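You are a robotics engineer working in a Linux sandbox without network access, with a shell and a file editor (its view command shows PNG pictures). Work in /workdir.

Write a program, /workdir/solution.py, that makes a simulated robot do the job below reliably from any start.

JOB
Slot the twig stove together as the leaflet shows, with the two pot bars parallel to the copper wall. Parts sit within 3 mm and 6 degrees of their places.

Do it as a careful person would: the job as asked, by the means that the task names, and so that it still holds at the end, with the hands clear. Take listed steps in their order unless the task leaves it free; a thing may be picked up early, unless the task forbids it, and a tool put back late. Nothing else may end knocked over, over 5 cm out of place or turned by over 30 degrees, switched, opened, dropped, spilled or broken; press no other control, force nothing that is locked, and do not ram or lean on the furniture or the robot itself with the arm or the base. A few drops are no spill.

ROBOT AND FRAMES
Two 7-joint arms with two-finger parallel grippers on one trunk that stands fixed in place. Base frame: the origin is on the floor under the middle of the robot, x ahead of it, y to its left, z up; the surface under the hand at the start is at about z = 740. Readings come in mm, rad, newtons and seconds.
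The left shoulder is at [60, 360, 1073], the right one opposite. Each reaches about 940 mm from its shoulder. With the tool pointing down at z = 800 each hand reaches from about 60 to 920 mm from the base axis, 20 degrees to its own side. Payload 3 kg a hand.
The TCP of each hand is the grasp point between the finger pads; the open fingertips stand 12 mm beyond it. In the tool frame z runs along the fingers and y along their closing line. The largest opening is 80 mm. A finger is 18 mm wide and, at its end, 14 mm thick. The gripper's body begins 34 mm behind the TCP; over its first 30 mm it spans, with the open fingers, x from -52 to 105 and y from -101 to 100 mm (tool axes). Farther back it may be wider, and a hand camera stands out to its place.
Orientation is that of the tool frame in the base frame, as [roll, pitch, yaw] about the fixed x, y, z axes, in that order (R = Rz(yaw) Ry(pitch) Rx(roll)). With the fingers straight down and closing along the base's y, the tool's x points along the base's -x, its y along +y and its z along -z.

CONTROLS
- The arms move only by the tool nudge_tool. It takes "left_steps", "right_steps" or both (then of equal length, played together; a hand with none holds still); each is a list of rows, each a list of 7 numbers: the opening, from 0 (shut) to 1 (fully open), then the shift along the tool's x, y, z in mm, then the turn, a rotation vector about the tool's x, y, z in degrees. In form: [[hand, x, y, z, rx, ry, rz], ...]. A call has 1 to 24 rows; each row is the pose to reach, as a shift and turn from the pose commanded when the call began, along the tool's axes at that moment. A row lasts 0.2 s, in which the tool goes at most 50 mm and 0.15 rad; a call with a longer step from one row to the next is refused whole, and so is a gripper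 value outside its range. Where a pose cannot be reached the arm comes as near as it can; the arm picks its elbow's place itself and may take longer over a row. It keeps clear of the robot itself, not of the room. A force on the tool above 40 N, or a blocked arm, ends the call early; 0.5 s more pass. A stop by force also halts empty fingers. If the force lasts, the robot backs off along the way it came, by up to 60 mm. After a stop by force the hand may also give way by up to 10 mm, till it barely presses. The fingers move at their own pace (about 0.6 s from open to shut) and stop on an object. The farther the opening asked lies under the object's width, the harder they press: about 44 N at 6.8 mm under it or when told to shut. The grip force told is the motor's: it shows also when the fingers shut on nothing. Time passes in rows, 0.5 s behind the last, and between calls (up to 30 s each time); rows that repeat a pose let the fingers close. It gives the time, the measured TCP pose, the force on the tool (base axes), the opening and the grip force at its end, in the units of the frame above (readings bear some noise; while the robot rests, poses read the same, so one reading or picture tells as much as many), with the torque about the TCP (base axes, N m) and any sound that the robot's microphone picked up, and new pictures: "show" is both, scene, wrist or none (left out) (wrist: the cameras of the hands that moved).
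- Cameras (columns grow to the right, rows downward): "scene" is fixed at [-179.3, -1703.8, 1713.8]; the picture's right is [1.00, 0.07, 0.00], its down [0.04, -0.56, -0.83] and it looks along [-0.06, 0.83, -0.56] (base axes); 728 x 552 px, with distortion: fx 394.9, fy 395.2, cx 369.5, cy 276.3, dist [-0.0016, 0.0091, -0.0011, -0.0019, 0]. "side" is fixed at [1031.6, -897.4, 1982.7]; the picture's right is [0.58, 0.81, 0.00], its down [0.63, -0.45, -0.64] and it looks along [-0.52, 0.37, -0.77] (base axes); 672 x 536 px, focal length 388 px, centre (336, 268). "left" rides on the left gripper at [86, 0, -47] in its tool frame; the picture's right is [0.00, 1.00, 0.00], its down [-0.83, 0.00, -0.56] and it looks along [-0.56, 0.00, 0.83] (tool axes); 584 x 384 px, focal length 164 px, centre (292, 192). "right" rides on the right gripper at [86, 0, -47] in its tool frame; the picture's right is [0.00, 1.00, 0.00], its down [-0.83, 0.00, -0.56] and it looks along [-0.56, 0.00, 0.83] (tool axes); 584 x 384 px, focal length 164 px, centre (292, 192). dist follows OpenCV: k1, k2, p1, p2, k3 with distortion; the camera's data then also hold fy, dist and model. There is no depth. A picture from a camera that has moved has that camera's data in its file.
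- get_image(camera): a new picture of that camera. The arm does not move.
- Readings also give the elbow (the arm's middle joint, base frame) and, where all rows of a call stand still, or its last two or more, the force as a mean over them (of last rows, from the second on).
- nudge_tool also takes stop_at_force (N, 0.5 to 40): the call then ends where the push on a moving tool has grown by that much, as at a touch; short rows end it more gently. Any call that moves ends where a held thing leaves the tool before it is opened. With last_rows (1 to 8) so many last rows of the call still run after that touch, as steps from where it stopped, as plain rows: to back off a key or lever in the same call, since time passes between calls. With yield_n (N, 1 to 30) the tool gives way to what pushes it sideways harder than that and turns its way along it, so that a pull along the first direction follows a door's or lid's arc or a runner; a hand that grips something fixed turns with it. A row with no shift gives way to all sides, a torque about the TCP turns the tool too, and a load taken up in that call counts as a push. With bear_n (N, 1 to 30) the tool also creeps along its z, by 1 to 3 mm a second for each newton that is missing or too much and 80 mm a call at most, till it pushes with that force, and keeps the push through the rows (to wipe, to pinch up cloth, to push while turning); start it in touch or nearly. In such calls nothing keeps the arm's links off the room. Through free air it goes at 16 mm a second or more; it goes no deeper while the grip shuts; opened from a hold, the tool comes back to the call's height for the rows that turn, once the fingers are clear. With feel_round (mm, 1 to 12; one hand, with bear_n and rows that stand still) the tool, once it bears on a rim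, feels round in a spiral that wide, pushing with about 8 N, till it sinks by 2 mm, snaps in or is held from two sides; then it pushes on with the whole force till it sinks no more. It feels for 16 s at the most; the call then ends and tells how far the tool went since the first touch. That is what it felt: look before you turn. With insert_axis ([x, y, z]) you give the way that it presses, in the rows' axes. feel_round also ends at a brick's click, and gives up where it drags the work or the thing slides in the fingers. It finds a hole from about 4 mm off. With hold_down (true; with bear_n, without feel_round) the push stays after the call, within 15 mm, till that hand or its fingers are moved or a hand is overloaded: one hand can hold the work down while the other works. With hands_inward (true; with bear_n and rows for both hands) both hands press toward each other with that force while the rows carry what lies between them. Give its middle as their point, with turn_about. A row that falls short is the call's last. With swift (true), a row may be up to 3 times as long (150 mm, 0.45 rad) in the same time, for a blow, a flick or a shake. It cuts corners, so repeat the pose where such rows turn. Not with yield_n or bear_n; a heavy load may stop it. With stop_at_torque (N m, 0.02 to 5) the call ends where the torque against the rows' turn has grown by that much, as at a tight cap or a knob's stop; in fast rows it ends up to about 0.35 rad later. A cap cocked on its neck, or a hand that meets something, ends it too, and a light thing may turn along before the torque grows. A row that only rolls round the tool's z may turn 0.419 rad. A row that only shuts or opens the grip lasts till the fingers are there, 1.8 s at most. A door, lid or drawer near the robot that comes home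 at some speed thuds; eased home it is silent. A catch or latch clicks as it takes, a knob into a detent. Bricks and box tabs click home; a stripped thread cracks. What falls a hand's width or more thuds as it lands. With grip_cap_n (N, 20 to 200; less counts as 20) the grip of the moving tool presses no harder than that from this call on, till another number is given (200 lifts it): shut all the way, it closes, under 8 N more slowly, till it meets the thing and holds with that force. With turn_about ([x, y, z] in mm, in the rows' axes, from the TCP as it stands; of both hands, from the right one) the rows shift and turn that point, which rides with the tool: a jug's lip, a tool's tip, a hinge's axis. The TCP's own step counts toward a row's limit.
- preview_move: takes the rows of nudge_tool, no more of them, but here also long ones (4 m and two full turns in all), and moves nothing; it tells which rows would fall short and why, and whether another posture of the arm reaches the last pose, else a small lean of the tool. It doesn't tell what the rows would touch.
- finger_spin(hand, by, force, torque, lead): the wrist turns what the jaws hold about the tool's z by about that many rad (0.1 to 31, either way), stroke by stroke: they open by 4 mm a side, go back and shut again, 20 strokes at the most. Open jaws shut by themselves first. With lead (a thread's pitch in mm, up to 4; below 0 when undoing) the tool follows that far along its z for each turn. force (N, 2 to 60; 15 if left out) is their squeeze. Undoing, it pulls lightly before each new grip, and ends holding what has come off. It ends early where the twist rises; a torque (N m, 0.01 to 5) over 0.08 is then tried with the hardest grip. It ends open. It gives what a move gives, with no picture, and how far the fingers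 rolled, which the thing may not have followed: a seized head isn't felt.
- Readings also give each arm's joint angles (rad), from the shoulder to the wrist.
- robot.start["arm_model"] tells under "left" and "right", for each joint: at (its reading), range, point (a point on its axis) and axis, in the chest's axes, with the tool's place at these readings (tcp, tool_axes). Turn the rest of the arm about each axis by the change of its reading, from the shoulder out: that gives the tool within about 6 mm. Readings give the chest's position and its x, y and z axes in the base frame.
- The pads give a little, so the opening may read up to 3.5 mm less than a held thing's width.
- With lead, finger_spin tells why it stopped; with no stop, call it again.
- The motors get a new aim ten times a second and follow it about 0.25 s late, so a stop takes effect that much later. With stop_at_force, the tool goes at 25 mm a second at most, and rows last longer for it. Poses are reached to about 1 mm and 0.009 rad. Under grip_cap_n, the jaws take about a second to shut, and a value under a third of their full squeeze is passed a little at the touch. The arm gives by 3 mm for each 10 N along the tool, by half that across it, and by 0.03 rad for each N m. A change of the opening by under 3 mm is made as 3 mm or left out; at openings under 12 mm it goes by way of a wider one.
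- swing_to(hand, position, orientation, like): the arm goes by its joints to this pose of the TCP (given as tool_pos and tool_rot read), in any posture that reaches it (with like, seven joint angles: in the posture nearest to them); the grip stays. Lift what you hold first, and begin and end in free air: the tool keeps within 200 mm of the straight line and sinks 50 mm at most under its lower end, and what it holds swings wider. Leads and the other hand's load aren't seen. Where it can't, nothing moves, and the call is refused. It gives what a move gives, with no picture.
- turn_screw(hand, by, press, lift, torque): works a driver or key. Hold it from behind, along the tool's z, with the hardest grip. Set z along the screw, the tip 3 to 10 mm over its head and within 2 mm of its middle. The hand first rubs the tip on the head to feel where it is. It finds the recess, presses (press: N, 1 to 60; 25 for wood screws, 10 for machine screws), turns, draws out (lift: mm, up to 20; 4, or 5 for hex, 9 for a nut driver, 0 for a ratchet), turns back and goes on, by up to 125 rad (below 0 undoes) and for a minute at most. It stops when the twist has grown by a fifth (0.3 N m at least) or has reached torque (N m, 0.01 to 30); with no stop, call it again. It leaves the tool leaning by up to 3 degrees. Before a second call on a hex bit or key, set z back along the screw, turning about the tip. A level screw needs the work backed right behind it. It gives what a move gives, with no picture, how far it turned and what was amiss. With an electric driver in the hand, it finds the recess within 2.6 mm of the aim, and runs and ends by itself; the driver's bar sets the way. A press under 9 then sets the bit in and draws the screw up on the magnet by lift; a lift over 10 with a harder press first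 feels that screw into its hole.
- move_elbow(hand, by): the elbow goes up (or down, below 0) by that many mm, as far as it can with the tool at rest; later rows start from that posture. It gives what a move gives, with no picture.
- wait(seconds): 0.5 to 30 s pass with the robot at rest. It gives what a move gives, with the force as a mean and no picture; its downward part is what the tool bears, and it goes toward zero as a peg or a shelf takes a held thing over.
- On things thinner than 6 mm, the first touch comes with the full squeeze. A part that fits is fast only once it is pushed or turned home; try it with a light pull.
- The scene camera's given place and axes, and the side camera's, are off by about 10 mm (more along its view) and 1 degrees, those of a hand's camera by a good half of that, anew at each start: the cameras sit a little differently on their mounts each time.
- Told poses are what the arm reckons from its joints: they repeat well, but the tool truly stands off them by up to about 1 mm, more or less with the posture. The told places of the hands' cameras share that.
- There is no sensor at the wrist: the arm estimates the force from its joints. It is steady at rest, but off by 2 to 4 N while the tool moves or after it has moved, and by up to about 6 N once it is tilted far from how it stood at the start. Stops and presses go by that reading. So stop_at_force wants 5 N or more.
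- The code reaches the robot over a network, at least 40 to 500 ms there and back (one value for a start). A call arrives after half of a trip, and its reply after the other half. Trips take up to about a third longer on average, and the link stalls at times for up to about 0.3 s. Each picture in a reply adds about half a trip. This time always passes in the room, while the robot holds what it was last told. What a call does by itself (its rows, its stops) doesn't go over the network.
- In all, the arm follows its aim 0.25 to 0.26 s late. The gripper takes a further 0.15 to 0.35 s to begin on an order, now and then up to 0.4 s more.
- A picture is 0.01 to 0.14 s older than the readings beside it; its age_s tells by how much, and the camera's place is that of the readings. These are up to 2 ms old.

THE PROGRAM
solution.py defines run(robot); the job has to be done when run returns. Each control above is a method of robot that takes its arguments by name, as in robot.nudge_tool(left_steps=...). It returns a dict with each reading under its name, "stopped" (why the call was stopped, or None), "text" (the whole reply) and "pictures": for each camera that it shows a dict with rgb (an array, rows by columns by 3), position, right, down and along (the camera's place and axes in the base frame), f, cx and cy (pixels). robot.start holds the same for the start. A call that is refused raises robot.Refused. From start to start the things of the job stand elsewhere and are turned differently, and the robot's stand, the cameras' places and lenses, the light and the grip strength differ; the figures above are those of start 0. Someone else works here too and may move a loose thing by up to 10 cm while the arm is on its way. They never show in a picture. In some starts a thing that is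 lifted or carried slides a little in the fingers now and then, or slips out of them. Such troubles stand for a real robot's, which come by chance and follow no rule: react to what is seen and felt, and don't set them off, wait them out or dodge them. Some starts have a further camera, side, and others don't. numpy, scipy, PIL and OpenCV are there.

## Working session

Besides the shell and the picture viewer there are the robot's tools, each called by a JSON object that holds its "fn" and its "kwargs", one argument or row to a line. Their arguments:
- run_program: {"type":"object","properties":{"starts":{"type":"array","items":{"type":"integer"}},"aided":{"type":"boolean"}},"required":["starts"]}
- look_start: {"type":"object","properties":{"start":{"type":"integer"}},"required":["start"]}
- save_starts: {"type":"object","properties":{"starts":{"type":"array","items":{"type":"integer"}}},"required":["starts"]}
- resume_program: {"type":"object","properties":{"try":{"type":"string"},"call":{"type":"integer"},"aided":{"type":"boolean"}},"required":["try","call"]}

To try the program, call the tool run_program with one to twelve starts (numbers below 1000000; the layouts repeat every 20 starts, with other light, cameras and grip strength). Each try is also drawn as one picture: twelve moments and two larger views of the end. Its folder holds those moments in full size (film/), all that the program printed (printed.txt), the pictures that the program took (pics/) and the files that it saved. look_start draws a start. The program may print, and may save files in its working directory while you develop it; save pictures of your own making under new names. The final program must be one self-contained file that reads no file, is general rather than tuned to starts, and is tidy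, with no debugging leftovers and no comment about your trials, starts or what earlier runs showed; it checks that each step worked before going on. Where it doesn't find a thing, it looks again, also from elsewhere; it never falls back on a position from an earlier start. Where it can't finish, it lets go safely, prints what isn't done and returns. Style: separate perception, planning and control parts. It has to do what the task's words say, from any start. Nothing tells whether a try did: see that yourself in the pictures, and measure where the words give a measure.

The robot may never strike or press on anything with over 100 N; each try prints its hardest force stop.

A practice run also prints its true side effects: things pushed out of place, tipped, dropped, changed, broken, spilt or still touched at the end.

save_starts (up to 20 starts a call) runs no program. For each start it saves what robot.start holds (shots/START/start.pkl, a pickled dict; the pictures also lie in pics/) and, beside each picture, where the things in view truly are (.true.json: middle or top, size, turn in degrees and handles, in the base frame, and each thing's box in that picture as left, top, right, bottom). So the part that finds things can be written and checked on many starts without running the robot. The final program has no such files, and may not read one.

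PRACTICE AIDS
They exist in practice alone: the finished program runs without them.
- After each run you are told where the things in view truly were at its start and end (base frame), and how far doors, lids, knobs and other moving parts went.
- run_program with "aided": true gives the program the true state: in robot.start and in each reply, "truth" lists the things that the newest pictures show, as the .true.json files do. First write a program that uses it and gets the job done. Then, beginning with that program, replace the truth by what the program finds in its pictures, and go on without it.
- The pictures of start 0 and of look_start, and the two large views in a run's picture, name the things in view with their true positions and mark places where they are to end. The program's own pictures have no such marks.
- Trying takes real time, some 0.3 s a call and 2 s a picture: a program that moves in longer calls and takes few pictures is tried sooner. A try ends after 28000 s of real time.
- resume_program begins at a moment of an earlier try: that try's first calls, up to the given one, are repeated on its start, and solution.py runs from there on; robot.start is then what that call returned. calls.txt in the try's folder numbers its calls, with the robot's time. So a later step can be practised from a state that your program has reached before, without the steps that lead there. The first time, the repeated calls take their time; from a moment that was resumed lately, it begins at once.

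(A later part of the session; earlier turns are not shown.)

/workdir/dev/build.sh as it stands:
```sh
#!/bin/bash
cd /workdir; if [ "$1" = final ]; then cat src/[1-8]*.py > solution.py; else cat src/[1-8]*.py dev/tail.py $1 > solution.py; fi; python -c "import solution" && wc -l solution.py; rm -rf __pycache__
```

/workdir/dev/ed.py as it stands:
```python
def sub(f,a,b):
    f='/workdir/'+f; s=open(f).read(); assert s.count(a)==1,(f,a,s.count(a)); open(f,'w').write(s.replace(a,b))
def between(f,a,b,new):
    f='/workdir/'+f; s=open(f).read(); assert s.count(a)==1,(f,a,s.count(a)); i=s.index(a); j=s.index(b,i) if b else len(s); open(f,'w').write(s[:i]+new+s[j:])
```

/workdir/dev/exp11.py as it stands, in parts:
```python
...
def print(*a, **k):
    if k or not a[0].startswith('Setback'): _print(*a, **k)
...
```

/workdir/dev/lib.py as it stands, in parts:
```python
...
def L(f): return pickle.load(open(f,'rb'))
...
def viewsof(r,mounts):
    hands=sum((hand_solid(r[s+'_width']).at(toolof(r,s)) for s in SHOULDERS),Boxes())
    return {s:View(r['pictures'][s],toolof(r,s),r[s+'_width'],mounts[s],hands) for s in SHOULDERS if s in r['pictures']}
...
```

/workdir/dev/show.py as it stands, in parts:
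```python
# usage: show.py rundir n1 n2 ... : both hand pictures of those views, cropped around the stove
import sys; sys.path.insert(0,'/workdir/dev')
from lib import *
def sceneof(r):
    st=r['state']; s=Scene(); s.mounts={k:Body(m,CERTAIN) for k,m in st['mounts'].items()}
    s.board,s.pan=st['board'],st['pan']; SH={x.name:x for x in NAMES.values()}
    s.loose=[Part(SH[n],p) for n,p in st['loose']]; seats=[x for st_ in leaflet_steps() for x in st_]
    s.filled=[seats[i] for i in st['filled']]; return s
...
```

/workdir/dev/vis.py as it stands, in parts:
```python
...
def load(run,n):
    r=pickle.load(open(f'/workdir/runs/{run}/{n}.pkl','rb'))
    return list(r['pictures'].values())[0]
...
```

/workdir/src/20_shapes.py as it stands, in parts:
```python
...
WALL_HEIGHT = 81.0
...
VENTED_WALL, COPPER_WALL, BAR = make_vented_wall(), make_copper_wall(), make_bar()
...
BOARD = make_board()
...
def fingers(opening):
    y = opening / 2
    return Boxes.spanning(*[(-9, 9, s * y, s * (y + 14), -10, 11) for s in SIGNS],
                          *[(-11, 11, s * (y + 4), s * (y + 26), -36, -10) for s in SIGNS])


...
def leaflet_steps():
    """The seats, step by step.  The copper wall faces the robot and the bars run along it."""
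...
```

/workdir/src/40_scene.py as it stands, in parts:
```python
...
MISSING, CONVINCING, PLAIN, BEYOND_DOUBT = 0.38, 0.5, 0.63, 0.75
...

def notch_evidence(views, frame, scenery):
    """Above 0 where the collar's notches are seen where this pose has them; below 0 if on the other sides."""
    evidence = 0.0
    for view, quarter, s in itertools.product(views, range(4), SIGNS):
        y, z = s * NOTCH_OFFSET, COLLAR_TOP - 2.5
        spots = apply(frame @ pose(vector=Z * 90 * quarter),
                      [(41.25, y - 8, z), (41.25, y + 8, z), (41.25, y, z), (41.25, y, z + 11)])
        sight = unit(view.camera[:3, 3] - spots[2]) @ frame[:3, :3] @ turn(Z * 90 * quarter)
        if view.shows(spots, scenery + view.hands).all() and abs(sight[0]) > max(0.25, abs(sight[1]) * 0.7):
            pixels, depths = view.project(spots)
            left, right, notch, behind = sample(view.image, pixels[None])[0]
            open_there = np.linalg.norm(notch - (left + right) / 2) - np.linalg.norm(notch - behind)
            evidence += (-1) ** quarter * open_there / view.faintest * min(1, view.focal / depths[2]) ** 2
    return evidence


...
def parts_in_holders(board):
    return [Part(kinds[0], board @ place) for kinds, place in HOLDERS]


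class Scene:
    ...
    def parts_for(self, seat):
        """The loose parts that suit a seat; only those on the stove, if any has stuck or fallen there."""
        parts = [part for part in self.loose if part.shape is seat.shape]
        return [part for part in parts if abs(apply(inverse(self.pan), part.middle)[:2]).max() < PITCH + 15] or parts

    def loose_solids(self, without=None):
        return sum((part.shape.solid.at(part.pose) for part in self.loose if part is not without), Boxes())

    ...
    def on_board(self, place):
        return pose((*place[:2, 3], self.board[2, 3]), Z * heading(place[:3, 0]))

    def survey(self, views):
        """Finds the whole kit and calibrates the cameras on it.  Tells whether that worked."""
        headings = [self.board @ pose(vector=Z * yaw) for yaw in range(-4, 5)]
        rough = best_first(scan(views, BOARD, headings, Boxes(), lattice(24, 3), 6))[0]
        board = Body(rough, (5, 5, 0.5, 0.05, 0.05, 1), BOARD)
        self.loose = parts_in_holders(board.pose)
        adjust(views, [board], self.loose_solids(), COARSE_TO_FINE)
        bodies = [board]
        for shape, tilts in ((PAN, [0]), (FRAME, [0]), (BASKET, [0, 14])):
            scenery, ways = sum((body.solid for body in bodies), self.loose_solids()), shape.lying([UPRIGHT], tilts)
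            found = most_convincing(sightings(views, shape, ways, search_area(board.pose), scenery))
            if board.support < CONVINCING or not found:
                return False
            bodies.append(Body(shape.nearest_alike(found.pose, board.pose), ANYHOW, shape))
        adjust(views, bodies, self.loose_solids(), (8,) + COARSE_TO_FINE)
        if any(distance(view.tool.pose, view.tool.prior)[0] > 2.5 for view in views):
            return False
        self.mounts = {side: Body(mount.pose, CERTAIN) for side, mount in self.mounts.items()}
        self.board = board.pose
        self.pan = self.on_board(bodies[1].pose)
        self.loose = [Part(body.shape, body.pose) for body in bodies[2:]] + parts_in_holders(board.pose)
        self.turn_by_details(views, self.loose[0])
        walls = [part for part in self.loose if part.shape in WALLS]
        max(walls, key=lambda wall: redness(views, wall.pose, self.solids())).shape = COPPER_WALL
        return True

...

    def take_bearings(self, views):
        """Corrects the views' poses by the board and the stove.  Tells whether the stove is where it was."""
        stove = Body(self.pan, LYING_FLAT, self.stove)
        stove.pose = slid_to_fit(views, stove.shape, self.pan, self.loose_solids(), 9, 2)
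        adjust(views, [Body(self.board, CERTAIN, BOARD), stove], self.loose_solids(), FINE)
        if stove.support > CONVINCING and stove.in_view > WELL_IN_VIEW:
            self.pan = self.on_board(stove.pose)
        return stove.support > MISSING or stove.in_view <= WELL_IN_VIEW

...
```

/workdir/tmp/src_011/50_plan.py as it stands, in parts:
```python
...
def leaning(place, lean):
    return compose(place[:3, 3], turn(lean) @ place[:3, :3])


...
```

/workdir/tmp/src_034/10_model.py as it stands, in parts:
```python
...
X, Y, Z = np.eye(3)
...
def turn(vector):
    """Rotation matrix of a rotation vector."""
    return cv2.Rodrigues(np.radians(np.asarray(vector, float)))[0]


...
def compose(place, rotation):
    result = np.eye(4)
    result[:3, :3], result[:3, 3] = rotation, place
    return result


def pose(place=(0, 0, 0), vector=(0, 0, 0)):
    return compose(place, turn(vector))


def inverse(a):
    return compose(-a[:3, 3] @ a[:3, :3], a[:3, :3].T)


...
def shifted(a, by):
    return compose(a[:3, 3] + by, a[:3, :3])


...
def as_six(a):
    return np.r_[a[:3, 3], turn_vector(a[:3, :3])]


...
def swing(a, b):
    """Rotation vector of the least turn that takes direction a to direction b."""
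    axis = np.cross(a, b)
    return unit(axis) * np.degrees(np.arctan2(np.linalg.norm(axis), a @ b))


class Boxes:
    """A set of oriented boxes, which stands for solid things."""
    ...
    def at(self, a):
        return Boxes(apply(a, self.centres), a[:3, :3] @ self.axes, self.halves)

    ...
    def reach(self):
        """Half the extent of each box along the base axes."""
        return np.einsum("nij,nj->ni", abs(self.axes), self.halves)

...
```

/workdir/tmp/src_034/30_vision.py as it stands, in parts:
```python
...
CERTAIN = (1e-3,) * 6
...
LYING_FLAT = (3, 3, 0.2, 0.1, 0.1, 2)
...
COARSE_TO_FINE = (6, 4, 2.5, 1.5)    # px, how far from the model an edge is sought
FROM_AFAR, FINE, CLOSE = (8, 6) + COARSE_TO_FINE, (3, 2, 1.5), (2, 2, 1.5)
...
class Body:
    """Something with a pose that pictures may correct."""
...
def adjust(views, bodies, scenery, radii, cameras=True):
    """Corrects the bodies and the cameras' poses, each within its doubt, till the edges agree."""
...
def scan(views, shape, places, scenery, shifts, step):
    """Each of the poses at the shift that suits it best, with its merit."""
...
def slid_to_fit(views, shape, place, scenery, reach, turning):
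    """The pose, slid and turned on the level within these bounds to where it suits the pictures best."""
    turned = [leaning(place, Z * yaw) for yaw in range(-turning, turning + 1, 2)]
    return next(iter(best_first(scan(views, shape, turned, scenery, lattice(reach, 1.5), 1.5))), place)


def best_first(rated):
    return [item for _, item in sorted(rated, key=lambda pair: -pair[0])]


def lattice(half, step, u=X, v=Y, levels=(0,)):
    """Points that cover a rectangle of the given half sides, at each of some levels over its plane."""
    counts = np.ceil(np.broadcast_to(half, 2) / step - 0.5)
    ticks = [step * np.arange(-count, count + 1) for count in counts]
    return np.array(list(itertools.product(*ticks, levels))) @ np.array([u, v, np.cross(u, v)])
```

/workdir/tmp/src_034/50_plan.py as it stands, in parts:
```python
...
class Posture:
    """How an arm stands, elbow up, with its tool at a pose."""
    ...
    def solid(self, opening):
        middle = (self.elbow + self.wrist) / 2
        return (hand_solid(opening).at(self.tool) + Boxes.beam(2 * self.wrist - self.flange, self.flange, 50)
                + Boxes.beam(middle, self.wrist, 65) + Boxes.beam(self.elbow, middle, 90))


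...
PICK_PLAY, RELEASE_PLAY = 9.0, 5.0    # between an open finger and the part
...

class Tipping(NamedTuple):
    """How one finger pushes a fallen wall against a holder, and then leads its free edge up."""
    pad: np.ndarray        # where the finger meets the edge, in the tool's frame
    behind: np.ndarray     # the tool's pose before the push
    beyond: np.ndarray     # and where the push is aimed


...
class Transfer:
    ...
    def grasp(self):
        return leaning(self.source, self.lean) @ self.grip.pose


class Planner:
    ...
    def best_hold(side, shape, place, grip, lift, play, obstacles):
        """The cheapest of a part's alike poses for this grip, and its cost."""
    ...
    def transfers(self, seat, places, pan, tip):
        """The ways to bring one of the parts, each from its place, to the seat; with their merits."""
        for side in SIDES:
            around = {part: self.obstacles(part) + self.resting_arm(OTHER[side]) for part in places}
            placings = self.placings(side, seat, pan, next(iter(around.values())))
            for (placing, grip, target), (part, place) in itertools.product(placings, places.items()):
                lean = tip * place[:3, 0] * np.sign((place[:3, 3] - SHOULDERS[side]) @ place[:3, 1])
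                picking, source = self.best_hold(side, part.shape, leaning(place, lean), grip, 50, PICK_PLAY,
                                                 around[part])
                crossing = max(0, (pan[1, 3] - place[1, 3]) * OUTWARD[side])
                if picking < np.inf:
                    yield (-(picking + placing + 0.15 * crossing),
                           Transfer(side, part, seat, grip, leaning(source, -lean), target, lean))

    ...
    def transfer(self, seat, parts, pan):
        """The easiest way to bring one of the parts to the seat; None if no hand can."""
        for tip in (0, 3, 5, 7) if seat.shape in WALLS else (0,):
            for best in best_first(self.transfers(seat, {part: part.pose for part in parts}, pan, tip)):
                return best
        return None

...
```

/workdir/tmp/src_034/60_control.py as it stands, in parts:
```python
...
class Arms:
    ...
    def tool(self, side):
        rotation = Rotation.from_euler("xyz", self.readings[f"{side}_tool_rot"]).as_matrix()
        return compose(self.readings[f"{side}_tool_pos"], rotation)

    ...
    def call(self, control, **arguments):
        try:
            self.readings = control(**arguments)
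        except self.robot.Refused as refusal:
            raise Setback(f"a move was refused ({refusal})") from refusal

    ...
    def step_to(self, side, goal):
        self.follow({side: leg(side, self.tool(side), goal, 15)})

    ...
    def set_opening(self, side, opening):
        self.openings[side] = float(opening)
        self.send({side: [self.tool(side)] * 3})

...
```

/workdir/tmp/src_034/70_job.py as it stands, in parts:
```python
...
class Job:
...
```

```bash
cd /workdir; rm -rf tmp/src_037; cp -r src tmp/src_037; cat > /tmp/e.py <<'E'
import sys; sys.path.insert(0,'/workdir/dev')
from ed import *
f='src/40_scene.py'
sub(f,'''def notch_evidence(views, frame, scenery):''','''def fit_board(views, place, load):
    """Fits the board near a place, and the cameras' poses with it.  The load is what would stand on it there."""
    for view in views:
        view.tool.pose = view.tool.prior
    headings = [place @ pose(vector=Z * yaw) for yaw in range(-4, 5)]
    rough = next(iter(best_first(scan(views, BOARD, headings, Boxes(), lattice(24, 3), 6))), place)
    board = Body(rough, (5, 5, 0.5, 0.05, 0.05, 1), BOARD)
    adjust(views, [board], load.at(rough @ inverse(place)), COARSE_TO_FINE)
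    return board


def notch_evidence(views, frame, scenery):''')
between(f,'''        headings = [self.board @ pose(vector=Z * yaw) for yaw in range(-4, 5)]''','''        bodies = [board]
''','''        self.loose = parts_in_holders(self.board)
        board = fit_board(views, self.board, self.loose_solids())
        self.loose = parts_in_holders(board.pose)
''')
between(f,'''    def take_bearings(self, views):''','''        if stove.support > CONVINCING and stove.in_view''','''    def align(self, views):
        """Corrects the views' poses by the board and the stove, and gives the fits of these two."""
        board, stove = Body(self.board, CERTAIN, BOARD), Body(self.pan, LYING_FLAT, self.stove)
        stove.pose = slid_to_fit(views, stove.shape, self.pan, self.loose_solids(), 9, 2)
        adjust(views, [board, stove], self.loose_solids(), FINE)
        return board, stove

    def follow_board(self, views, least):
        """Moves all things along with the board, if the views show it this well somewhere else."""
        board = fit_board(views, self.board, self.stove.solid.at(self.pan) + self.loose_solids())
        if board.support > least:
            move = self.on_board(board.pose) @ inverse(self.on_board(self.board))
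            self.board, self.pan = move @ self.board, move @ self.pan
            for part in self.loose:
                part.pose = move @ part.pose

    def take_bearings(self, views):
        """Aligns the views, also where the board has been pushed.  Tells whether the stove is where it was."""
        board, stove = self.align(views)
        if board.support < BEYOND_DOUBT:
            self.follow_board(views, max(BEYOND_DOUBT, board.support + 0.1))
            board, stove = self.align(views)
''')
f='src/50_plan.py'
sub(f,'''class Tipping(NamedTuple):''','''def tipped(wall, lean):
    """A wall's pose between leaning fingers.  It leans about its middle, so as not to lever in its holder."""
    return shifted(leaning(wall, lean), np.cross(Z, np.radians(lean)) * WALL_HEIGHT / 2)


class Tipping(NamedTuple):''')
sub(f,'return leaning(self.source, self.lean) @ self.grip.pose','return tipped(self.source, self.lean) @ self.grip.pose')
sub(f,'self.best_hold(side, part.shape, leaning(place, lean), grip, 50, PICK_PLAY,','self.best_hold(side, part.shape, tipped(place, lean), grip, 50, PICK_PLAY,')
sub(f,'leaning(source, -lean), target','tipped(source, -lean), target')
sub(f,'(0, 3, 5, 7) if','(0, 3, 6, 8) if')
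E
python /tmp/e.py; cd dev; cat > t_board.py <<'E'
import sys; sys.path.insert(0,'/workdir/dev')
from show import *
from multiprocessing import Pool
def one(f):
    r=L(f); s=sceneof(r); V=list(viewsof(r,s.mounts).values())
    if len(V)<2: return None
    b,_=s.align(V); b0=s.board
    if b.support>BEYOND_DOUBT: return None
    V=list(viewsof(r,s.mounts).values()); t=time.process_time(); s.take_bearings(V); t=time.process_time()-t; b2,st=s.align(V)
    T={x['name']:(x['centre'][:2],x['yaw']+90) for t_ in r['truths'].values() for x in t_ or []}
    return f"{f[14:]} {b.support:.2f}->{b2.support:.2f} stove {st.support:.2f} {as_six(b0)[[0,1,5]]} -> {as_six(s.board)[[0,1,5]]} {T.get('twig stove board')} pan {as_six(s.pan)[[0,1,5]]} {T.get('square ash pan')} t{t:.1f}"
if __name__=='__main__':
    for l in Pool(2).imap(one,[f for p in sys.argv[1:] for f in sorted(glob.glob('/workdir/runs/'+p+'/v*.pkl'))[28:]]):
        if l: print(l,flush=True)
E
python t_board.py 037_start201 037_start221 036_start135 | cut -c1-200; python - <<'E'
import sys; sys.path.insert(0,'/workdir/dev')
from show import *
r=L('/workdir/runs/037_start221/v033.pkl'); s=sceneof(r); P=Planner(s); seats=[x for st in leaflet_steps() for x in st]
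seat=[x for x in seats if x.shape is COPPER_WALL][0]; parts=s.parts_for(seat)
for tip in (3,4,5,5.5,6,7,8):
    b=best_first(P.transfers(seat,{p:p.pose for p in parts},s.pan,tip))
    print(tip, b and (as_six(b[0].grasp)[:3], Posture('left',b[0].grasp).stretch, as_six(b[0].source)))
E
```

```text
037_start201/v036.pkl 0.75->0.89 stove 0.84 [778.75  79.78  -0.03] -> [775.54  80.91   0.48] ([776.0, 81.0], 0.0) pan [760.18  77.28   0.77] ([761.0, 78.0], 1.0) t1.2
037_start201/v043.pkl 0.45->0.88 stove 0.82 [778.75  79.78  -0.03] -> [771.64  82.02   1.09] ([772.0, 82.0], 1.0) pan [756.35  78.19   1.43] ([757.0, 78.0], 2.0) t1.1
037_start201/v044.pkl 0.57->0.93 stove 0.73 [778.75  79.78  -0.03] -> [770.3   82.38   1.25] ([770.0, 82.0], 1.0) pan [755.65  78.65   1.78] ([756.0, 79.0], 2.0) t1.1
037_start201/v045.pkl 0.56->0.92 stove 0.72 [778.75  79.78  -0.03] -> [770.24  82.11   1.22] ([770.0, 82.0], 1.0) pan [755.74  78.43   1.76] ([756.0, 79.0], 2.0) t0.9
037_start201/v046.pkl 0.57->0.88 stove 0.77 [778.75  79.78  -0.03] -> [770.22  81.57   1.2 ] ([770.0, 82.0], 1.0) pan [755.71  78.12   1.68] ([756.0, 79.0], 2.0) t0.8
037_start201/v047.pkl 0.37->0.89 stove 0.69 [778.75  79.78  -0.03] -> [770.31  82.92   1.3 ] ([770.0, 82.0], 1.0) pan [755.44  80.35   1.86] ([756.0, 79.0], 2.0) t0.7
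037_start201/v048.pkl 0.43->0.45 stove 0.75 [778.75  79.78  -0.03] -> [778.75  79.78  -0.03] ([770.0, 82.0], 1.0) pan [757.15  79.96   2.95] ([756.0, 79.0], 2.0) t0.9
037_start201/v049.pkl 0.40->0.89 stove 0.61 [778.75  79.78  -0.03] -> [770.13  82.65   1.3 ] ([770.0, 82.0], 1.0) pan [755.23  79.38   1.8 ] ([756.0, 79.0], 2.0) t0.9
3 []
4 []
5 []
5.5 (array([880.53, 360.37, 820.63]), np.float64(715.1968203323711), array([883.54, 360.37, 748.96,   0.  ,   0.  , -90.  ]))
6 (array([880.26, 360.37, 820.57]), np.float64(713.2886517474518), array([883.54, 360.37, 748.96,   0.  ,   0.  , -90.  ]))
7 (array([879.72, 360.37, 820.43]), np.float64(709.5097278926928), array([883.54, 360.37, 748.96,   0.  ,   0.  , -90.  ]))
8 (array([879.18, 360.37, 820.26]), np.float64(705.7825910854316), array([883.54, 360.37, 748.96,   0.  ,   0.  , -90.  ]))multiprocessing.pool.RemoteTraceback: 
"""
Traceback (most recent call last):
  File "/workdir/dev/t_board.py", line 10, in one
    T={x['name']:(x['centre'][:2],x['yaw']+90) for t_ in r['truths'].values() for x in t_ or []}
                                  ~^^^^^^^
KeyError: 'yaw'
"""

The above exception was the direct cause of the following exception:

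Traceback (most recent call last):
  File "/workdir/dev/t_board.py", line 13, in <module>
    for l in Pool(2).imap(one,[f for p in sys.argv[1:] for f in sorted(glob.glob('/workdir/runs/'+p+'/v*.pkl'))[28:]]):
             ~~~~~~~~~~~~^^^^^^^^^^^^^^^^^^^^^^^^^^^^^^^^^^^^^^^^^^^^^^^^^^^^^^^^^^^^^^^^^^^^^^^^^^^^^^^^^^^^^^^^^^^^^
KeyError: 'yaw'
```

```bash
cd /workdir; sed -i "s/x\['yaw'\]+90/x.get('yaw',0)+90/" dev/t_board.py; dev/build.sh
```

```text
2100 solution.py
```

{"fn": "run_program", "kwargs": {
  "starts": [201,241,261,281],
  "aided": true
}}

```text
start 201: the program ran to its end; ended at 789 s after 375 calls; force stops 0; side effects: none; picture: runs/038_start201/film.png
truly, at the start (base frame, mm): black fire basket middle [834.0, 222.0, 766.0], turned -121.0 degrees; grooved corner post middle [684.0, -55.0, 805.0], turned -90.0 degrees; grooved corner post middle [684.0, -115.0, 805.0], turned -90.0 degrees; grooved corner post middle [684.0, -175.0, 805.0], turned -90.0 degrees; grooved corner post middle [684.0, -235.0, 805.0], turned -90.0 degrees; vented stove wall middle [690.0, 360.0, 790.0], turned -90.0 degrees; vented stove wall middle [755.0, 360.0, 790.0], turned -90.0 degrees; vented stove wall middle [820.0, 360.0, 790.0], turned -90.0 degrees; copper feed wall middle [884.0, 360.0, 790.0], turned -90.0 degrees; black top frame middle [849.0, -103.0, 758.0], turned -173.0 degrees; pot bar middle [829.0, -205.0, 761.0], turned 0.0 degrees; pot bar middle [829.0, -260.0, 761.0], turned 0.0 degrees; twig stove board middle [779.0, 80.0, 751.0], turned -90.0 degrees; square ash pan middle [804.0, 80.0, 765.0], turned -90.0 degrees
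truly, at the end (base frame, mm): black fire basket middle [753.0, 79.0, 778.0], turned 162.0 degrees; grooved corner post middle [806.0, 136.0, 817.0], turned -88.0 degrees; grooved corner post middle [698.0, 132.0, 817.0], turned -178.0 degrees; grooved corner post middle [702.0, 24.0, 817.0], turned -88.0 degrees; grooved corner post middle [810.0, 28.0, 817.0], turned -178.0 degrees; vented stove wall middle [808.0, 81.0, 822.0], turned -88.0 degrees; vented stove wall middle [755.0, 26.0, 822.0], turned 2.0 degrees; vented stove wall middle [751.0, 134.0, 822.0], turned 2.0 degrees; copper feed wall middle [700.0, 78.0, 822.0], turned -88.0 degrees; black top frame middle [753.0, 80.0, 872.0], turned -88.0 degrees; pot bar middle [775.0, 81.0, 878.0], turned 92.0 degrees; pot bar middle [730.0, 79.0, 878.0], turned 92.0 degrees
Setback: the fire basket is not seen where it was
Setback: the copper wall is caught
Setback: the copper wall is caught
Setback: the left arm fell short of its aim
Setback: no hand could take the copper wall as it lay
The stove is assembled.

start 241: the program ran to its end; ended at 679 s after 316 calls; force stops 0; side effects: none; picture: runs/038_start241/film.png
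truly, at the start (base frame, mm): black fire basket middle [834.0, 222.0, 766.0], turned -121.0 degrees; grooved corner post middle [684.0, -55.0, 805.0], turned -90.0 degrees; grooved corner post middle [684.0, -115.0, 805.0], turned -90.0 degrees; grooved corner post middle [684.0, -175.0, 805.0], turned -90.0 degrees; grooved corner post middle [684.0, -235.0, 805.0], turned -90.0 degrees; vented stove wall middle [690.0, 360.0, 790.0], turned -90.0 degrees; vented stove wall middle [755.0, 360.0, 790.0], turned -90.0 degrees; vented stove wall middle [820.0, 360.0, 790.0], turned -90.0 degrees; copper feed wall middle [884.0, 360.0, 790.0], turned -90.0 degrees; black top frame middle [849.0, -103.0, 758.0], turned -173.0 degrees; pot bar middle [829.0, -205.0, 761.0], turned 0.0 degrees; pot bar middle [829.0, -260.0, 761.0], turned 0.0 degrees; square ash pan middle [804.0, 80.0, 765.0], turned -90.0 degrees; twig stove board middle [779.0, 80.0, 751.0], turned -90.0 degrees
truly, at the end (base frame, mm): black fire basket middle [757.0, 77.0, 778.0], turned -144.0 degrees; grooved corner post middle [809.0, 133.0, 817.0], turned -89.0 degrees; grooved corner post middle [703.0, 23.0, 817.0], turned -89.0 degrees; grooved corner post middle [701.0, 131.0, 817.0], turned -179.0 degrees; grooved corner post middle [812.0, 25.0, 817.0], turned -179.0 degrees; vented stove wall middle [811.0, 79.0, 822.0], turned -89.0 degrees; vented stove wall middle [758.0, 24.0, 822.0], turned 1.0 degrees; vented stove wall middle [756.0, 132.0, 822.0], turned 1.0 degrees; copper feed wall middle [793.0, 362.0, 761.0], turned -89.0 degrees; black top frame middle [847.0, -102.0, 758.0], turned -172.0 degrees; pot bar middle [828.0, -204.0, 761.0], turned 1.0 degrees; pot bar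 middle [828.0, -259.0, 761.0], turned 1.0 degrees
Setback: the copper wall is caught
Setback: the left arm fell short of its aim
Setback: no hand could take the copper wall as it lay
Setback: no hand could take the copper wall as it lay
Setback: no hand could take the copper wall as it lay
Setback: no hand could take the copper wall as it lay
Setback: no hand could take the copper wall as it lay
Setback: no hand could take the copper wall as it lay
Setback: no hand could take the copper wall as it lay
Setback: no hand could take the copper wall as it lay
Setback: no hand could take the copper wall as it lay
Setback: no hand could take the copper wall as it lay
Setback: no hand could take the copper wall as it lay
Giving up: a copper wall could not be put in
Not done; not in place: copper wall, top frame, pot bar, pot bar

start 261: the program ran to its end; ended at 605 s after 322 calls; force stops 0; side effects: none; picture: runs/038_start261/film.png
truly, at the start (base frame, mm): black fire basket middle [834.0, 222.0, 766.0], turned -121.0 degrees; grooved corner post middle [684.0, -55.0, 805.0], turned -90.0 degrees; grooved corner post middle [684.0, -115.0, 805.0], turned -90.0 degrees; grooved corner post middle [684.0, -175.0, 805.0], turned -90.0 degrees; grooved corner post middle [684.0, -235.0, 805.0], turned -90.0 degrees; vented stove wall middle [690.0, 360.0, 790.0], turned -90.0 degrees; vented stove wall middle [755.0, 360.0, 790.0], turned -90.0 degrees; vented stove wall middle [820.0, 360.0, 790.0], turned -90.0 degrees; copper feed wall middle [884.0, 360.0, 790.0], turned -90.0 degrees; black top frame middle [849.0, -103.0, 758.0], turned -172.0 degrees; pot bar middle [829.0, -205.0, 761.0], turned 0.0 degrees; pot bar middle [829.0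, -260.0, 761.0], turned 0.0 degrees; twig stove board middle [779.0, 80.0, 751.0], turned -90.0 degrees; square ash pan middle [804.0, 80.0, 765.0], turned -90.0 degrees
truly, at the end (base frame, mm): black fire basket middle [760.0, 79.0, 778.0], turned -142.0 degrees; grooved corner post middle [812.0, 134.0, 817.0], turned -89.0 degrees; grooved corner post middle [706.0, 24.0, 817.0], turned -89.0 degrees; grooved corner post middle [704.0, 132.0, 817.0], turned -179.0 degrees; grooved corner post middle [814.0, 27.0, 817.0], turned -179.0 degrees; vented stove wall middle [813.0, 81.0, 822.0], turned -89.0 degrees; vented stove wall middle [760.0, 25.0, 822.0], turned 2.0 degrees; vented stove wall middle [757.0, 133.0, 822.0], turned 1.0 degrees; copper feed wall middle [705.0, 79.0, 822.0], turned -88.0 degrees; black top frame middle [758.0, 79.0, 872.0], turned -89.0 degrees; pot bar middle [781.0, 80.0, 878.0], turned 91.0 degrees; pot bar middle [736.0, 79.0, 878.0], turned 91.0 degrees
Setback: the copper wall is caught
Setback: the left arm fell short of its aim
The stove is assembled.

start 281: the program ran to its end; ended at 613 s after 332 calls; force stops 0; side effects: none; picture: runs/038_start281/film.png
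truly, at the start (base frame, mm): black fire basket middle [834.0, 222.0, 766.0], turned -121.0 degrees; grooved corner post middle [684.0, -55.0, 805.0], turned -90.0 degrees; grooved corner post middle [684.0, -115.0, 805.0], turned -90.0 degrees; grooved corner post middle [684.0, -175.0, 805.0], turned -90.0 degrees; grooved corner post middle [684.0, -235.0, 805.0], turned -90.0 degrees; vented stove wall middle [690.0, 360.0, 790.0], turned -90.0 degrees; vented stove wall middle [755.0, 360.0, 790.0], turned -90.0 degrees; vented stove wall middle [820.0, 360.0, 790.0], turned -90.0 degrees; copper feed wall middle [884.0, 360.0, 790.0], turned -90.0 degrees; black top frame middle [849.0, -103.0, 758.0], turned -172.0 degrees; pot bar middle [829.0, -205.0, 761.0], turned 0.0 degrees; pot bar middle [829.0, -260.0, 761.0], turned 0.0 degrees; square ash pan middle [804.0, 80.0, 765.0], turned -90.0 degrees; twig stove board middle [779.0, 80.0, 751.0], turned -90.0 degrees
truly, at the end (base frame, mm): black fire basket middle [759.0, 77.0, 778.0], turned -41.0 degrees; grooved corner post middle [811.0, 132.0, 817.0], turned -89.0 degrees; grooved corner post middle [706.0, 22.0, 817.0], turned -89.0 degrees; grooved corner post middle [703.0, 130.0, 817.0], turned -179.0 degrees; grooved corner post middle [814.0, 24.0, 817.0], turned -179.0 degrees; vented stove wall middle [812.0, 78.0, 822.0], turned -88.0 degrees; vented stove wall middle [759.0, 23.0, 822.0], turned 1.0 degrees; vented stove wall middle [757.0, 131.0, 822.0], turned 1.0 degrees; copper feed wall middle [704.0, 75.0, 822.0], turned -89.0 degrees; black top frame middle [758.0, 78.0, 872.0], turned -89.0 degrees; pot bar middle [780.0, 79.0, 879.0], turned 91.0 degrees; pot bar middle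 [735.0, 77.0, 878.0], turned 91.0 degrees
Setback: the fire basket is not seen where it was
Setback: the left arm fell short of its aim
Setback: no hand could take the copper wall as it lay
The stove is assembled.
```

```bash
cd /workdir; for r in 038_start241 038_start281; do echo $r; awk '/PLAN copper/{f=1} /PLAN top frame/{f=0} f' runs/$r/log.txt | grep -v -E "views|fit |slow|mv r" | cut -c1-175 | head -$([ $r = 038_start241 ] && echo 26 || echo 14); done; for r in 038_start201 038_start261; do echo $r; awk '/PLAN copper/{f=1} /PLAN top frame/{f=0} f' runs/$r/log.txt | grep -E "PLAN|mv l|SETB" | grep -B1 -E "PLAN c| 20.0 |fell" | grep -v '^--' | cut -c1-170 | head -14; done
```

```text
038_start241
 303.4 PLAN copper wall ('left', 0, array([884.23, 360.17, 749.29,   0.01,  -0.05, -89.99]), array([ 0., -6.,  0.]))
 314.9   mv l 24   [856.9 359.7 886.8] err [ 0.86 -0.49  0.19] 0.3 w 80.0 F [-3.1, 1.4, 1.0] j [-0.15  0.99  0.25  1.05 -0.25  1.02 -1.47] ey 385
 315.9   mv l 2   [855.8 360.3 863.3] err [-0.24  0.11  0.04] 0.4 w 80.0 F [-0.7, -0.4, 0.7] j [-0.15  1.01  0.25  1.08 -0.25  0.97 -1.46] ey 386
 321.7   mv l 3   [881.1 361.2 859.2] err [-0.01  0.21 -0.36] 0.1 w 31.6 F [-1.5, 0.8, 0.1] j [-0.1   1.21  0.24  0.73 -0.24  1.13 -1.5 ] ey 373
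 323.8   mv l 4 9.0  [881.5 360.2 819.9] err [ 0.39 -0.79  0.34] 0.1 w 31.6 F [-2.3, -0.4, 2.7] j [-0.09  1.29  0.23  0.68 -0.25  1.1  -1.51] ey 371
 326.4   mv l 3   [880.3 360.6 820.1] err [-1.2  0.4  0.2] 0.7 w 1.9 F [-5.4, 0.1, 2.2] j [-0.08  1.31  0.23  0.62 -0.24  1.13 -1.51] ey 369
 327.8   mv l 2 20.0 TOUCH [879.6 360.6 824.9] err [ -0.7   0.  -13.2] 0.5 w 1.9 F [-5.8, 0.9, 0.9] j [-0.08  1.32  0.23  0.61 -0.24  1.16 -1.51] ey 368
 330.0   mv l 3   [879.7 360.8 825.4] err [0.1 0.2 0.5] 0.2 w 12.7 F [-1.5, 0.3, 1.1] j [-0.08  1.32  0.23  0.6  -0.24  1.16 -1.51] ey 368
 332.3   mv l 5   [877.1 360.5 865.8] err [-1.36 -0.3  -4.6 ] 0.4 w 12.7 F [-2.3, 0.9, 0.2] j [-0.1   1.18  0.24  0.75 -0.24  1.15 -1.5 ] ey 374
 333.5   mv l 3   [876.6 360.7 885.7] err [-0.5  0.2 -0.1] 0.1 w 80.0 F [-1.4, -0.2, 0.6] j [-0.1   1.15  0.24  0.76 -0.24  1.17 -1.5 ] ey 374
 333.5 SETBACK in pick_up the copper wall is caught
 341.0   mv l 16   [846.4 400.4 921.9] err [-0.12  0.53  0.71] 0.2 w 80.0 F [-2.0, -1.2, 0.4] j [-0.26  0.85  0.26  1.24  0.01  0.9  -0.89] ey 415
 345.4   mv l 18   [861.4 360.9 921.3] err [ 0.87 -0.26  0.11] 0.3 w 80.0 F [-3.2, 0.8, 0.2] j [-0.03  0.84  0.04  1.26 -0.04  0.78  0.01] ey 365
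 349.8   mv l 18   [845.9 322.1 920.8] err [-0.73 -0.32 -0.39] 0.2 w 80.0 F [-1.6, -0.4, 0.0] j [ 0.21  0.84 -0.18  1.24 -0.08  0.89  0.93] ey 315
 349.8 FIND copper wall True [884.43 360.53 748.11   0.44  -0.46 -89.98]
 349.8 SEATED False copper wall [-280.69  180.81  -33.22    0.57   -0.02   -0.7 ]
 349.8 PLAN copper wall ('left', 0, array([884.43, 360.53, 748.11,   0.44,  -0.46, -89.98]), array([ 0., -6.,  0.]))
 356.4   mv l 24   [852.3 346.8 913.7] err [ 0.26  0.35 -0.54] 0.2 w 80.0 F [-1.2, 0.0, 0.5] j [-0.09  1.05  0.22  0.85 -0.2   1.26 -1.25] ey 370
 358.4   mv l 7   [855.7 360.5 862.3] err [ 0.11 -0.04  0.52] 0.1 w 80.0 F [-0.5, 0.2, 1.4] j [-0.15  1.01  0.25  1.09 -0.25  0.95 -1.46] ey 387
 364.4   mv l 3   [880.2 361.5 859. ] err [-0.33  0.67 -0.28] 0.3 w 32.2 F [-2.3, 0.7, 1.2] j [-0.1   1.19  0.23  0.76 -0.25  1.1  -1.49] ey 374
 366.5   mv l 4 9.0  [880.6 360.  819.6] err [ 0.07 -0.83  0.32] 0.3 w 32.2 F [-2.7, -0.9, 2.1] j [-0.09  1.27  0.23  0.71 -0.25  1.07 -1.51] ey 372
 369.1   mv l 3   [879.5 360.1 819.4] err [-1.1  0.1 -0.2] 0.8 w 1.9 F [-2.9, -2.9, 2.5] j [-0.09  1.29  0.23  0.68 -0.25  1.1  -1.51] ey 370
 370.5   mv l 2 20.0 TOUCH [881.  359.8 831.8] err [ 1.5 -0.3 -5.6] 0.3 w 1.9 F [-4.6, -1.5, 13.5] j [-0.09  1.27  0.23  0.67 -0.24  1.12 -1.51] ey 370
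 373.3   mv l 3   [879.9 359.8 831.6] err [-1.1  0.  -0.2] 0.3 w 12.7 F [-1.0, 0.7, -0.4] j [-0.09  1.27  0.23  0.67 -0.24  1.13 -1.5 ] ey 370
 374.9   mv l 5   [877.  360.3 865.4] err [ -2.9   0.5 -11.2] 0.0 w 12.7 F [-2.7, 0.0, 0.3] j [-0.1   1.18  0.23  0.77 -0.24  1.13 -1.5 ] ey 374
 374.9 SETBACK in follow the left arm fell short of its aim
038_start281
 332.7 PLAN copper wall ('left', 0, array([883.45, 360.59, 749.26,   0.02,   0.  , -89.95]), array([ 0.01, -6.  , -0.  ]))
 339.2   mv l 24   [854.7 361.5 885.9] err [-0.58  0.95 -0.6 ] 0.3 w 79.7 F [1.4, -0.2, -1.4] j [-0.17  0.99  0.28  1.07 -0.27  1.02 -1.46] ey 390
 340.1   mv l 2   [855.6 360.7 863.5] err [0.32 0.15 0.25] 0.2 w 79.7 F [0.1, -0.4, -0.9] j [-0.17  1.02  0.27  1.07 -0.28  0.98 -1.45] ey 389
 345.7   mv l 3   [880.8 360.  859.6] err [-0.14 -0.33 -0.13] 0.1 w 31.7 F [-0.1, -0.6, 0.3] j [-0.11  1.2   0.26  0.75 -0.27  1.11 -1.49] ey 375
 347.9   mv l 4 9.0  [880.7 360.3 820.4] err [-0.24 -0.03  0.67] 0.1 w 31.7 F [0.4, 0.2, 1.8] j [-0.1   1.27  0.26  0.71 -0.28  1.08 -1.49] ey 373
 350.4   mv l 3   [880.1 360.4 820.4] err [-0.6  0.1  0. ] 0.7 w 2.2 F [-3.5, 1.2, 3.1] j [-0.1   1.3   0.26  0.66 -0.27  1.11 -1.5 ] ey 371
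 351.8   mv l 2 20.0 TOUCH [882.4 360.  833.2] err [ 2.3 -0.4 -5.2] 0.4 w 1.9 F [-1.6, -0.1, 10.0] j [-0.1   1.28  0.26  0.66 -0.27  1.12 -1.5 ] ey 371
 354.8   mv l 3   [881.4 360.2 832.8] err [-1.   0.2 -0.4] 0.7 w 12.8 F [-0.1, -0.5, -0.9] j [-0.09  1.29  0.25  0.63 -0.27  1.15 -1.5 ] ey 370
 356.4   mv l 5   [877.  359.7 866.4] err [ -3.7  -0.5 -11.4] 0.0 w 12.8 F [0.4, 0.8, -0.3] j [-0.11  1.18  0.26  0.76 -0.27  1.14 -1.49] ey 375
 356.4 SETBACK in follow the left arm fell short of its aim
 357.9   mv l 5   [877.  360.  911.7] err [0.  0.3 0.3] 0.0 w 12.8 F [1.3, 0.7, 0.3] j [-0.11  1.12  0.27  0.74 -0.26  1.21 -1.49] ey 375
 359.6   mv l 3   [877.1 360.3 930.9] err [ 0.1  0.3 -0.8] 0.1 w 80.0 F [1.2, 0.6, 0.3] j [-0.11  1.11  0.27  0.72 -0.26  1.24 -1.5 ] ey 373
 367.5   mv l 16   [850.8 398.3 921.4] err [-0.11 -0.4   0.38] 0.3 w 80.0 F [-0.2, 1.2, 2.3] j [-0.27  0.88  0.29  1.2  -0.02  0.92 -0.88] ey 417
 371.8   mv l 18   [865.1 360.5 920.6] err [ 0.23  0.52 -0.42] 0.3 w 80.0 F [0.5, -1.2, -1.0] j [-0.04  0.86  0.07  1.24 -0.07  0.79  0.04] ey 368
038_start201
 390.0 PLAN copper wall ('left', 0, array([883.94, 359.68, 749.37,   0.01,  -0.02, -90.04]), array([-0., -6.,  0.]))
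 408.9   mv l 3   [879.3 360.2 820.3] err [-1.4 -0.4 -0.5] 0.7 w 2.0 F [4.1, 2.1, 2.7] j [-0.12  1.28  0.3   0.71 -0.32  1.09 -1.48] ey 376
 410.4   mv l 2 20.0 TOUCH [876.7 361.1 820.5] err [ -2.6   0.9 -17.8] 1.0 w 2.0 F [4.3, 1.1, -0.3] j [-0.12  1.28  0.3   0.69 -0.31  1.11 -1.48] ey 375
 432.9   mv l 18   [844.5 321.9 921.2] err [ 0.63 -0.6  -0.  ] 0.5 w 80.0 F [1.4, 2.3, -1.1] j [ 0.17  0.83 -0.12  1.26 -0.13  0.89  0.95] ey 322
 432.9 PLAN copper wall ('left', 0, array([881.77, 360.95, 747.97,   2.23,  -2.39, -89.78]), array([ 0.01, -3.  ,  0.01]))
 453.7   mv l 3   [876.  360.6 819.7] err [-0.3 -0.2 -0.3] 0.6 w 2.0 F [7.3, 0.1, 0.4] j [-0.14  1.24  0.31  0.78 -0.33  1.06 -1.47] ey 380
 455.4   mv l 2 20.0 TOUCH [871.7 361.9 820.1] err [ -4.3   1.3 -17.6] 1.4 w 2.0 F [5.9, -0.8, -1.2] j [-0.14  1.24  0.3   0.78 -0.33  1.08 -1.46] ey 380
 478.4   mv l 18   [859.4 344.8 921.2] err [-0.19  0.28 -0.  ] 0.3 w 79.6 F [1.0, 1.5, 0.2] j [ 0.12  0.89 -0.11  1.16 -0.14  0.93  0.93] ey 332
 478.4 PLAN copper wall ('left', 0, array([877.39, 361.34, 748.37,   2.73,  -2.99, -89.11]), array([ 0., -0.,  0.]))
 499.9   mv l 3   [867.8 360.3 822.7] err [ 0.6  0.4 -0.6] 0.9 w 2.0 F [4.8, 2.1, 2.0] j [-0.14  1.19  0.29  0.86 -0.36  1.04 -1.4 ] ey 381
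 501.5   mv l 2 20.0 TOUCH [866.3 360.2 835.9] err [-1.5 -0.1 -4.8] 0.3 w 2.0 F [-0.6, -2.6, 15.8] j [-0.14  1.16  0.29  0.87 -0.36  1.06 -1.4 ] ey 381
 505.9   mv l 5   [864.2 360.8 868.4] err [ -2.3   0.6 -12.5] 0.5 w 12.9 F [-1.4, 0.1, -1.0] j [-0.14  1.1   0.3   0.9  -0.35  1.11 -1.4 ] ey 382
 505.9 SETBACK in follow the left arm fell short of its aim
 526.6   mv l 18   [853.7 344.5 921.7] err [-0.86 -0.02  0.5 ] 0.1 w 79.6 F [1.8, 1.1, -0.6] j [ 0.09  0.87 -0.05  1.19 -0.2   0.92  0.95] ey 339
038_start261
 319.4 PLAN copper wall ('left', 0, array([883.45, 360.39, 748.85,   0.01,  -0.01, -89.96]), array([ 0., -6.,  0.]))
 336.7   mv l 3   [879.  360.5 820.6] err [-1.8 -0.1 -0.2] 0.7 w 1.8 F [2.6, 0.3, -0.8] j [-0.11  1.29  0.27  0.68 -0.28  1.11 -1.5 ] ey 373
 338.3   mv l 2 20.0 TOUCH [875.8 361.6 821.2] err [ -3.2   1.1 -17.4] 1.1 w 1.8 F [2.3, 1.5, -0.5] j [-0.11  1.28  0.26  0.68 -0.28  1.13 -1.49] ey 373
 359.5   mv l 18   [863.3 343.8 920.4] err [-0.23 -0.16 -0.29] 0.2 w 80.1 F [0.1, 0.2, -1.0] j [ 0.14  0.92 -0.13  1.11 -0.11  0.95  0.91] ey 330
 359.5 PLAN copper wall ('left', 0, array([880.47, 362.28, 747.55,   2.32,  -2.25, -89.66]), array([ 0.02, -3.  , -0.  ]))
 378.9   mv l 3   [875.5 361.5 820. ] err [-0.5  0.   1.6] 0.6 w 1.8 F [3.3, -0.2, 1.0] j [-0.12  1.26  0.28  0.73 -0.3   1.09 -1.48] ey 376
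 380.6   mv l 2 20.0 TOUCH [873.9 362.1 833.2] err [-1.6  0.6 -4.8] 0.4 w 1.8 F [-0.5, -0.1, 13.9] j [-0.12  1.23  0.28  0.76 -0.3   1.1  -1.47] ey 377
 384.5   mv l 5   [872.1 362.  865.9] err [ -1.4  -0.3 -12.2] 0.8 w 12.6 F [1.0, 0.3, -1.8] j [-0.12  1.17  0.28  0.78 -0.29  1.15 -1.47] ey 377
 384.5 SETBACK in follow the left arm fell short of its aim
 404.9   mv l 18   [862.4 345.4 921.5] err [0.26 0.23 0.81] 0.4 w 80.1 F [-0.6, -0.2, -0.8] j [ 0.14  0.9  -0.13  1.13 -0.12  0.93  0.92] ey 330
 404.9 PLAN copper wall ('left', 0, array([876.13, 362.59, 748.08,  -1.28,   1.35, -89.37]), array([ 0.06, -6.  , -0.01]))
 424.8   mv l 3   [873.7 363.  820.5] err [-2.2 -0.3 -0.4] 0.9 w 1.8 F [-4.3, 0.2, 0.6] j [-0.11  1.31  0.29  0.64 -0.3   1.17 -1.49] ey 373
 426.3   mv l 2 20.0  [875.7 363.  837.4] err [ 2.   0.  -1.1] 0.8 w 1.8 F [1.2, -0.1, -2.6] j [-0.12  1.26  0.29  0.69 -0.3   1.16 -1.48] ey 375
```

```bash
cd /workdir; head -c 600 runs/038_start281/calls.txt; echo; awk '$0 ~ /3(4[5-9]|5[0-9])\.[0-9]/' runs/038_start281/calls.txt | cut -c1-260 | head -12; ls dev; awk '$1>=363 && $1<=373' runs/032_start161/log.txt | cut -c1-170
```

```text
1 0.1 s get_image
2 0.2 s get_image
3 2.8 s nudge_tool
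4 2.9 s get_image
5 3.0 s get_image
6 6.0 s nudge_tool
7 6.0 s get_image
8 6.1 s get_image
9 11.1 s nudge_tool
10 11.2 s get_image
11 11.2 s get_image
12 15.2 s nudge_tool
13 15.3 s get_image
14 15.4 s get_image
15 29.9 s nudge_tool
16 33.3 s nudge_tool
17 33.4 s get_image
18 33.5 s get_image
19 38.8 s nudge_tool
20 44.3 s nudge_tool
21 44.4 s get_image
22 49.0 s nudge_tool
23 49.0 s get_image
24 53.7 s nudge_tool
25 53.7 s get_image
26 60.8 s nudge_tool
27 63.2 s nudge_tool
28 68.3 s nudge_tool
29 68.4 s get_image
30 68.5 s get_image
31 6
204 345.7 s nudge_tool
205 347.9 s nudge_tool
206 350.4 s nudge_tool
207 351.8 s nudge_tool
208 354.8 s nudge_tool
209 356.4 s nudge_tool
210 357.9 s nudge_tool
211 359.6 s nudge_tool
base.py
build.sh
chk.py
drops.py
ed.py
elb.py
exp1.py
exp10.py
exp11.py
exp12.py
exp13.py
exp2.py
exp3.py
exp4.py
exp5.py
exp6.py
exp7.py
exp8.py
exp9.py
fit003.pkl
fit003b.pkl
ik.py
lib.py
meas.py
meas2.py
shorts.py
show.py
showf.py
showp.py
showt.py
stat.py
sum.py
t1.py
t_board.py
t_elbow.py
t_evid.py
t_exam.py
t_find.py
t_find2.py
t_find3.py
t_find4.py
t_grid.py
t_hand.py
t_held.py
t_high.py
t_lying.py
t_pan.py
t_pan2.py
t_pin.py
t_plan.py
t_slide.py
t_slot.py
t_spot.py
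t_survey.py
t_tip.py
t_up.py
t_wall.py
t_wide.py
t_wide2.py
tail.py
tr.sh
tr2.py
tru.py
tune.py
unused.py
vis.py
 363.8   mv l 3   [878.5 360.7 821.5] err [ 0.4  0.4 -0.5] 0.2 w 1.9 F [7.5, -1.9, 0.8] j [-0.13  1.3   0.34  0.67 -0.36  1.13 -1.48] ey 376
 365.6   mv l 2 20.0 TOUCH [877.1 361.3 832.3] err [-1.4  0.6 -7.2] 0.4 w 1.9 F [-0.2, -2.7, 12.0] j [-0.13  1.28  0.34  0.68 -0.36  1.14 -1.47] ey 376
 367.8   mv l 3   [877.1 361.5 832.4] err [0.  0.2 0.1] 0.0 w 12.7 F [1.2, -1.3, 0.5] j [-0.13  1.27  0.34  0.69 -0.36  1.14 -1.47] ey 377
 369.7   mv l 5   [875.2 361.3 867.3] err [ -1.9  -0.2 -10.1] 0.5 w 12.7 F [0.3, -0.8, 1.5] j [-0.14  1.2   0.34  0.72 -0.35  1.19 -1.47] ey 378
 369.7 SETBACK in follow the left arm fell short of its aim
 371.4   mv l 5   [875.  361.8 912.7] err [-0.2  0.5  0.4] 0.0 w 12.7 F [0.7, 0.1, -0.5] j [-0.14  1.15  0.35  0.7  -0.34  1.26 -1.48] ey 377
```

```bash
cd /workdir; cat > dev/exp14.py <<'E'

def run(robot):
    job=Job(robot); A=job.arms; s='left'
    foot=np.array([884.2,360.4,748.0])
    def show(tag):
        R=A.readings; t=A.tool(s)
        print(tag,np.round(t[:3,3]-foot,1),'lean %.1f'%np.degrees(np.arcsin(t[0,2])),'F',R[s+'_contact_force'],'My',R[s+'_moment'][1],'w',R[s+'_width'],'j4',R[s+'_joint angles'][3])
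    base=A.tool(s); base=leaning(base,swing(base[:3,2],-Z))
    for lean,off,z in VARIANTS:
        tool=compose(foot+(off,0,z),turn(-lean*Y)@base[:3,:3])
        print('---',lean,off,z,'stretch %.1f'%Posture(s,tool).stretch)
        job.reach(s,tool,32); A.set_opening(s,0); show('shut')
        for k in range(4):
            A.call(robot.nudge_tool,left_steps=[[0,*(2*Z@A.tool(s)[:3,:3]).tolist(),0,0,0]]*2); show(' up')
        A.set_opening(s,20); A.step_to(s,shifted(tool,Z*40))
    r=robot.get_image(camera='left'); print([(x['name'],x['centre']) for x in r['truth'] if 'board' in x['name'] or 'copper' in x['name']])
VARIANTS=[(7,0,72),(7,1.5,72),(6.5,-1.5,72),(6.5,-1,79),(5,-6.2,72)]
E
dev/build.sh dev/exp14.py
```

```text
2117 solution.py
```

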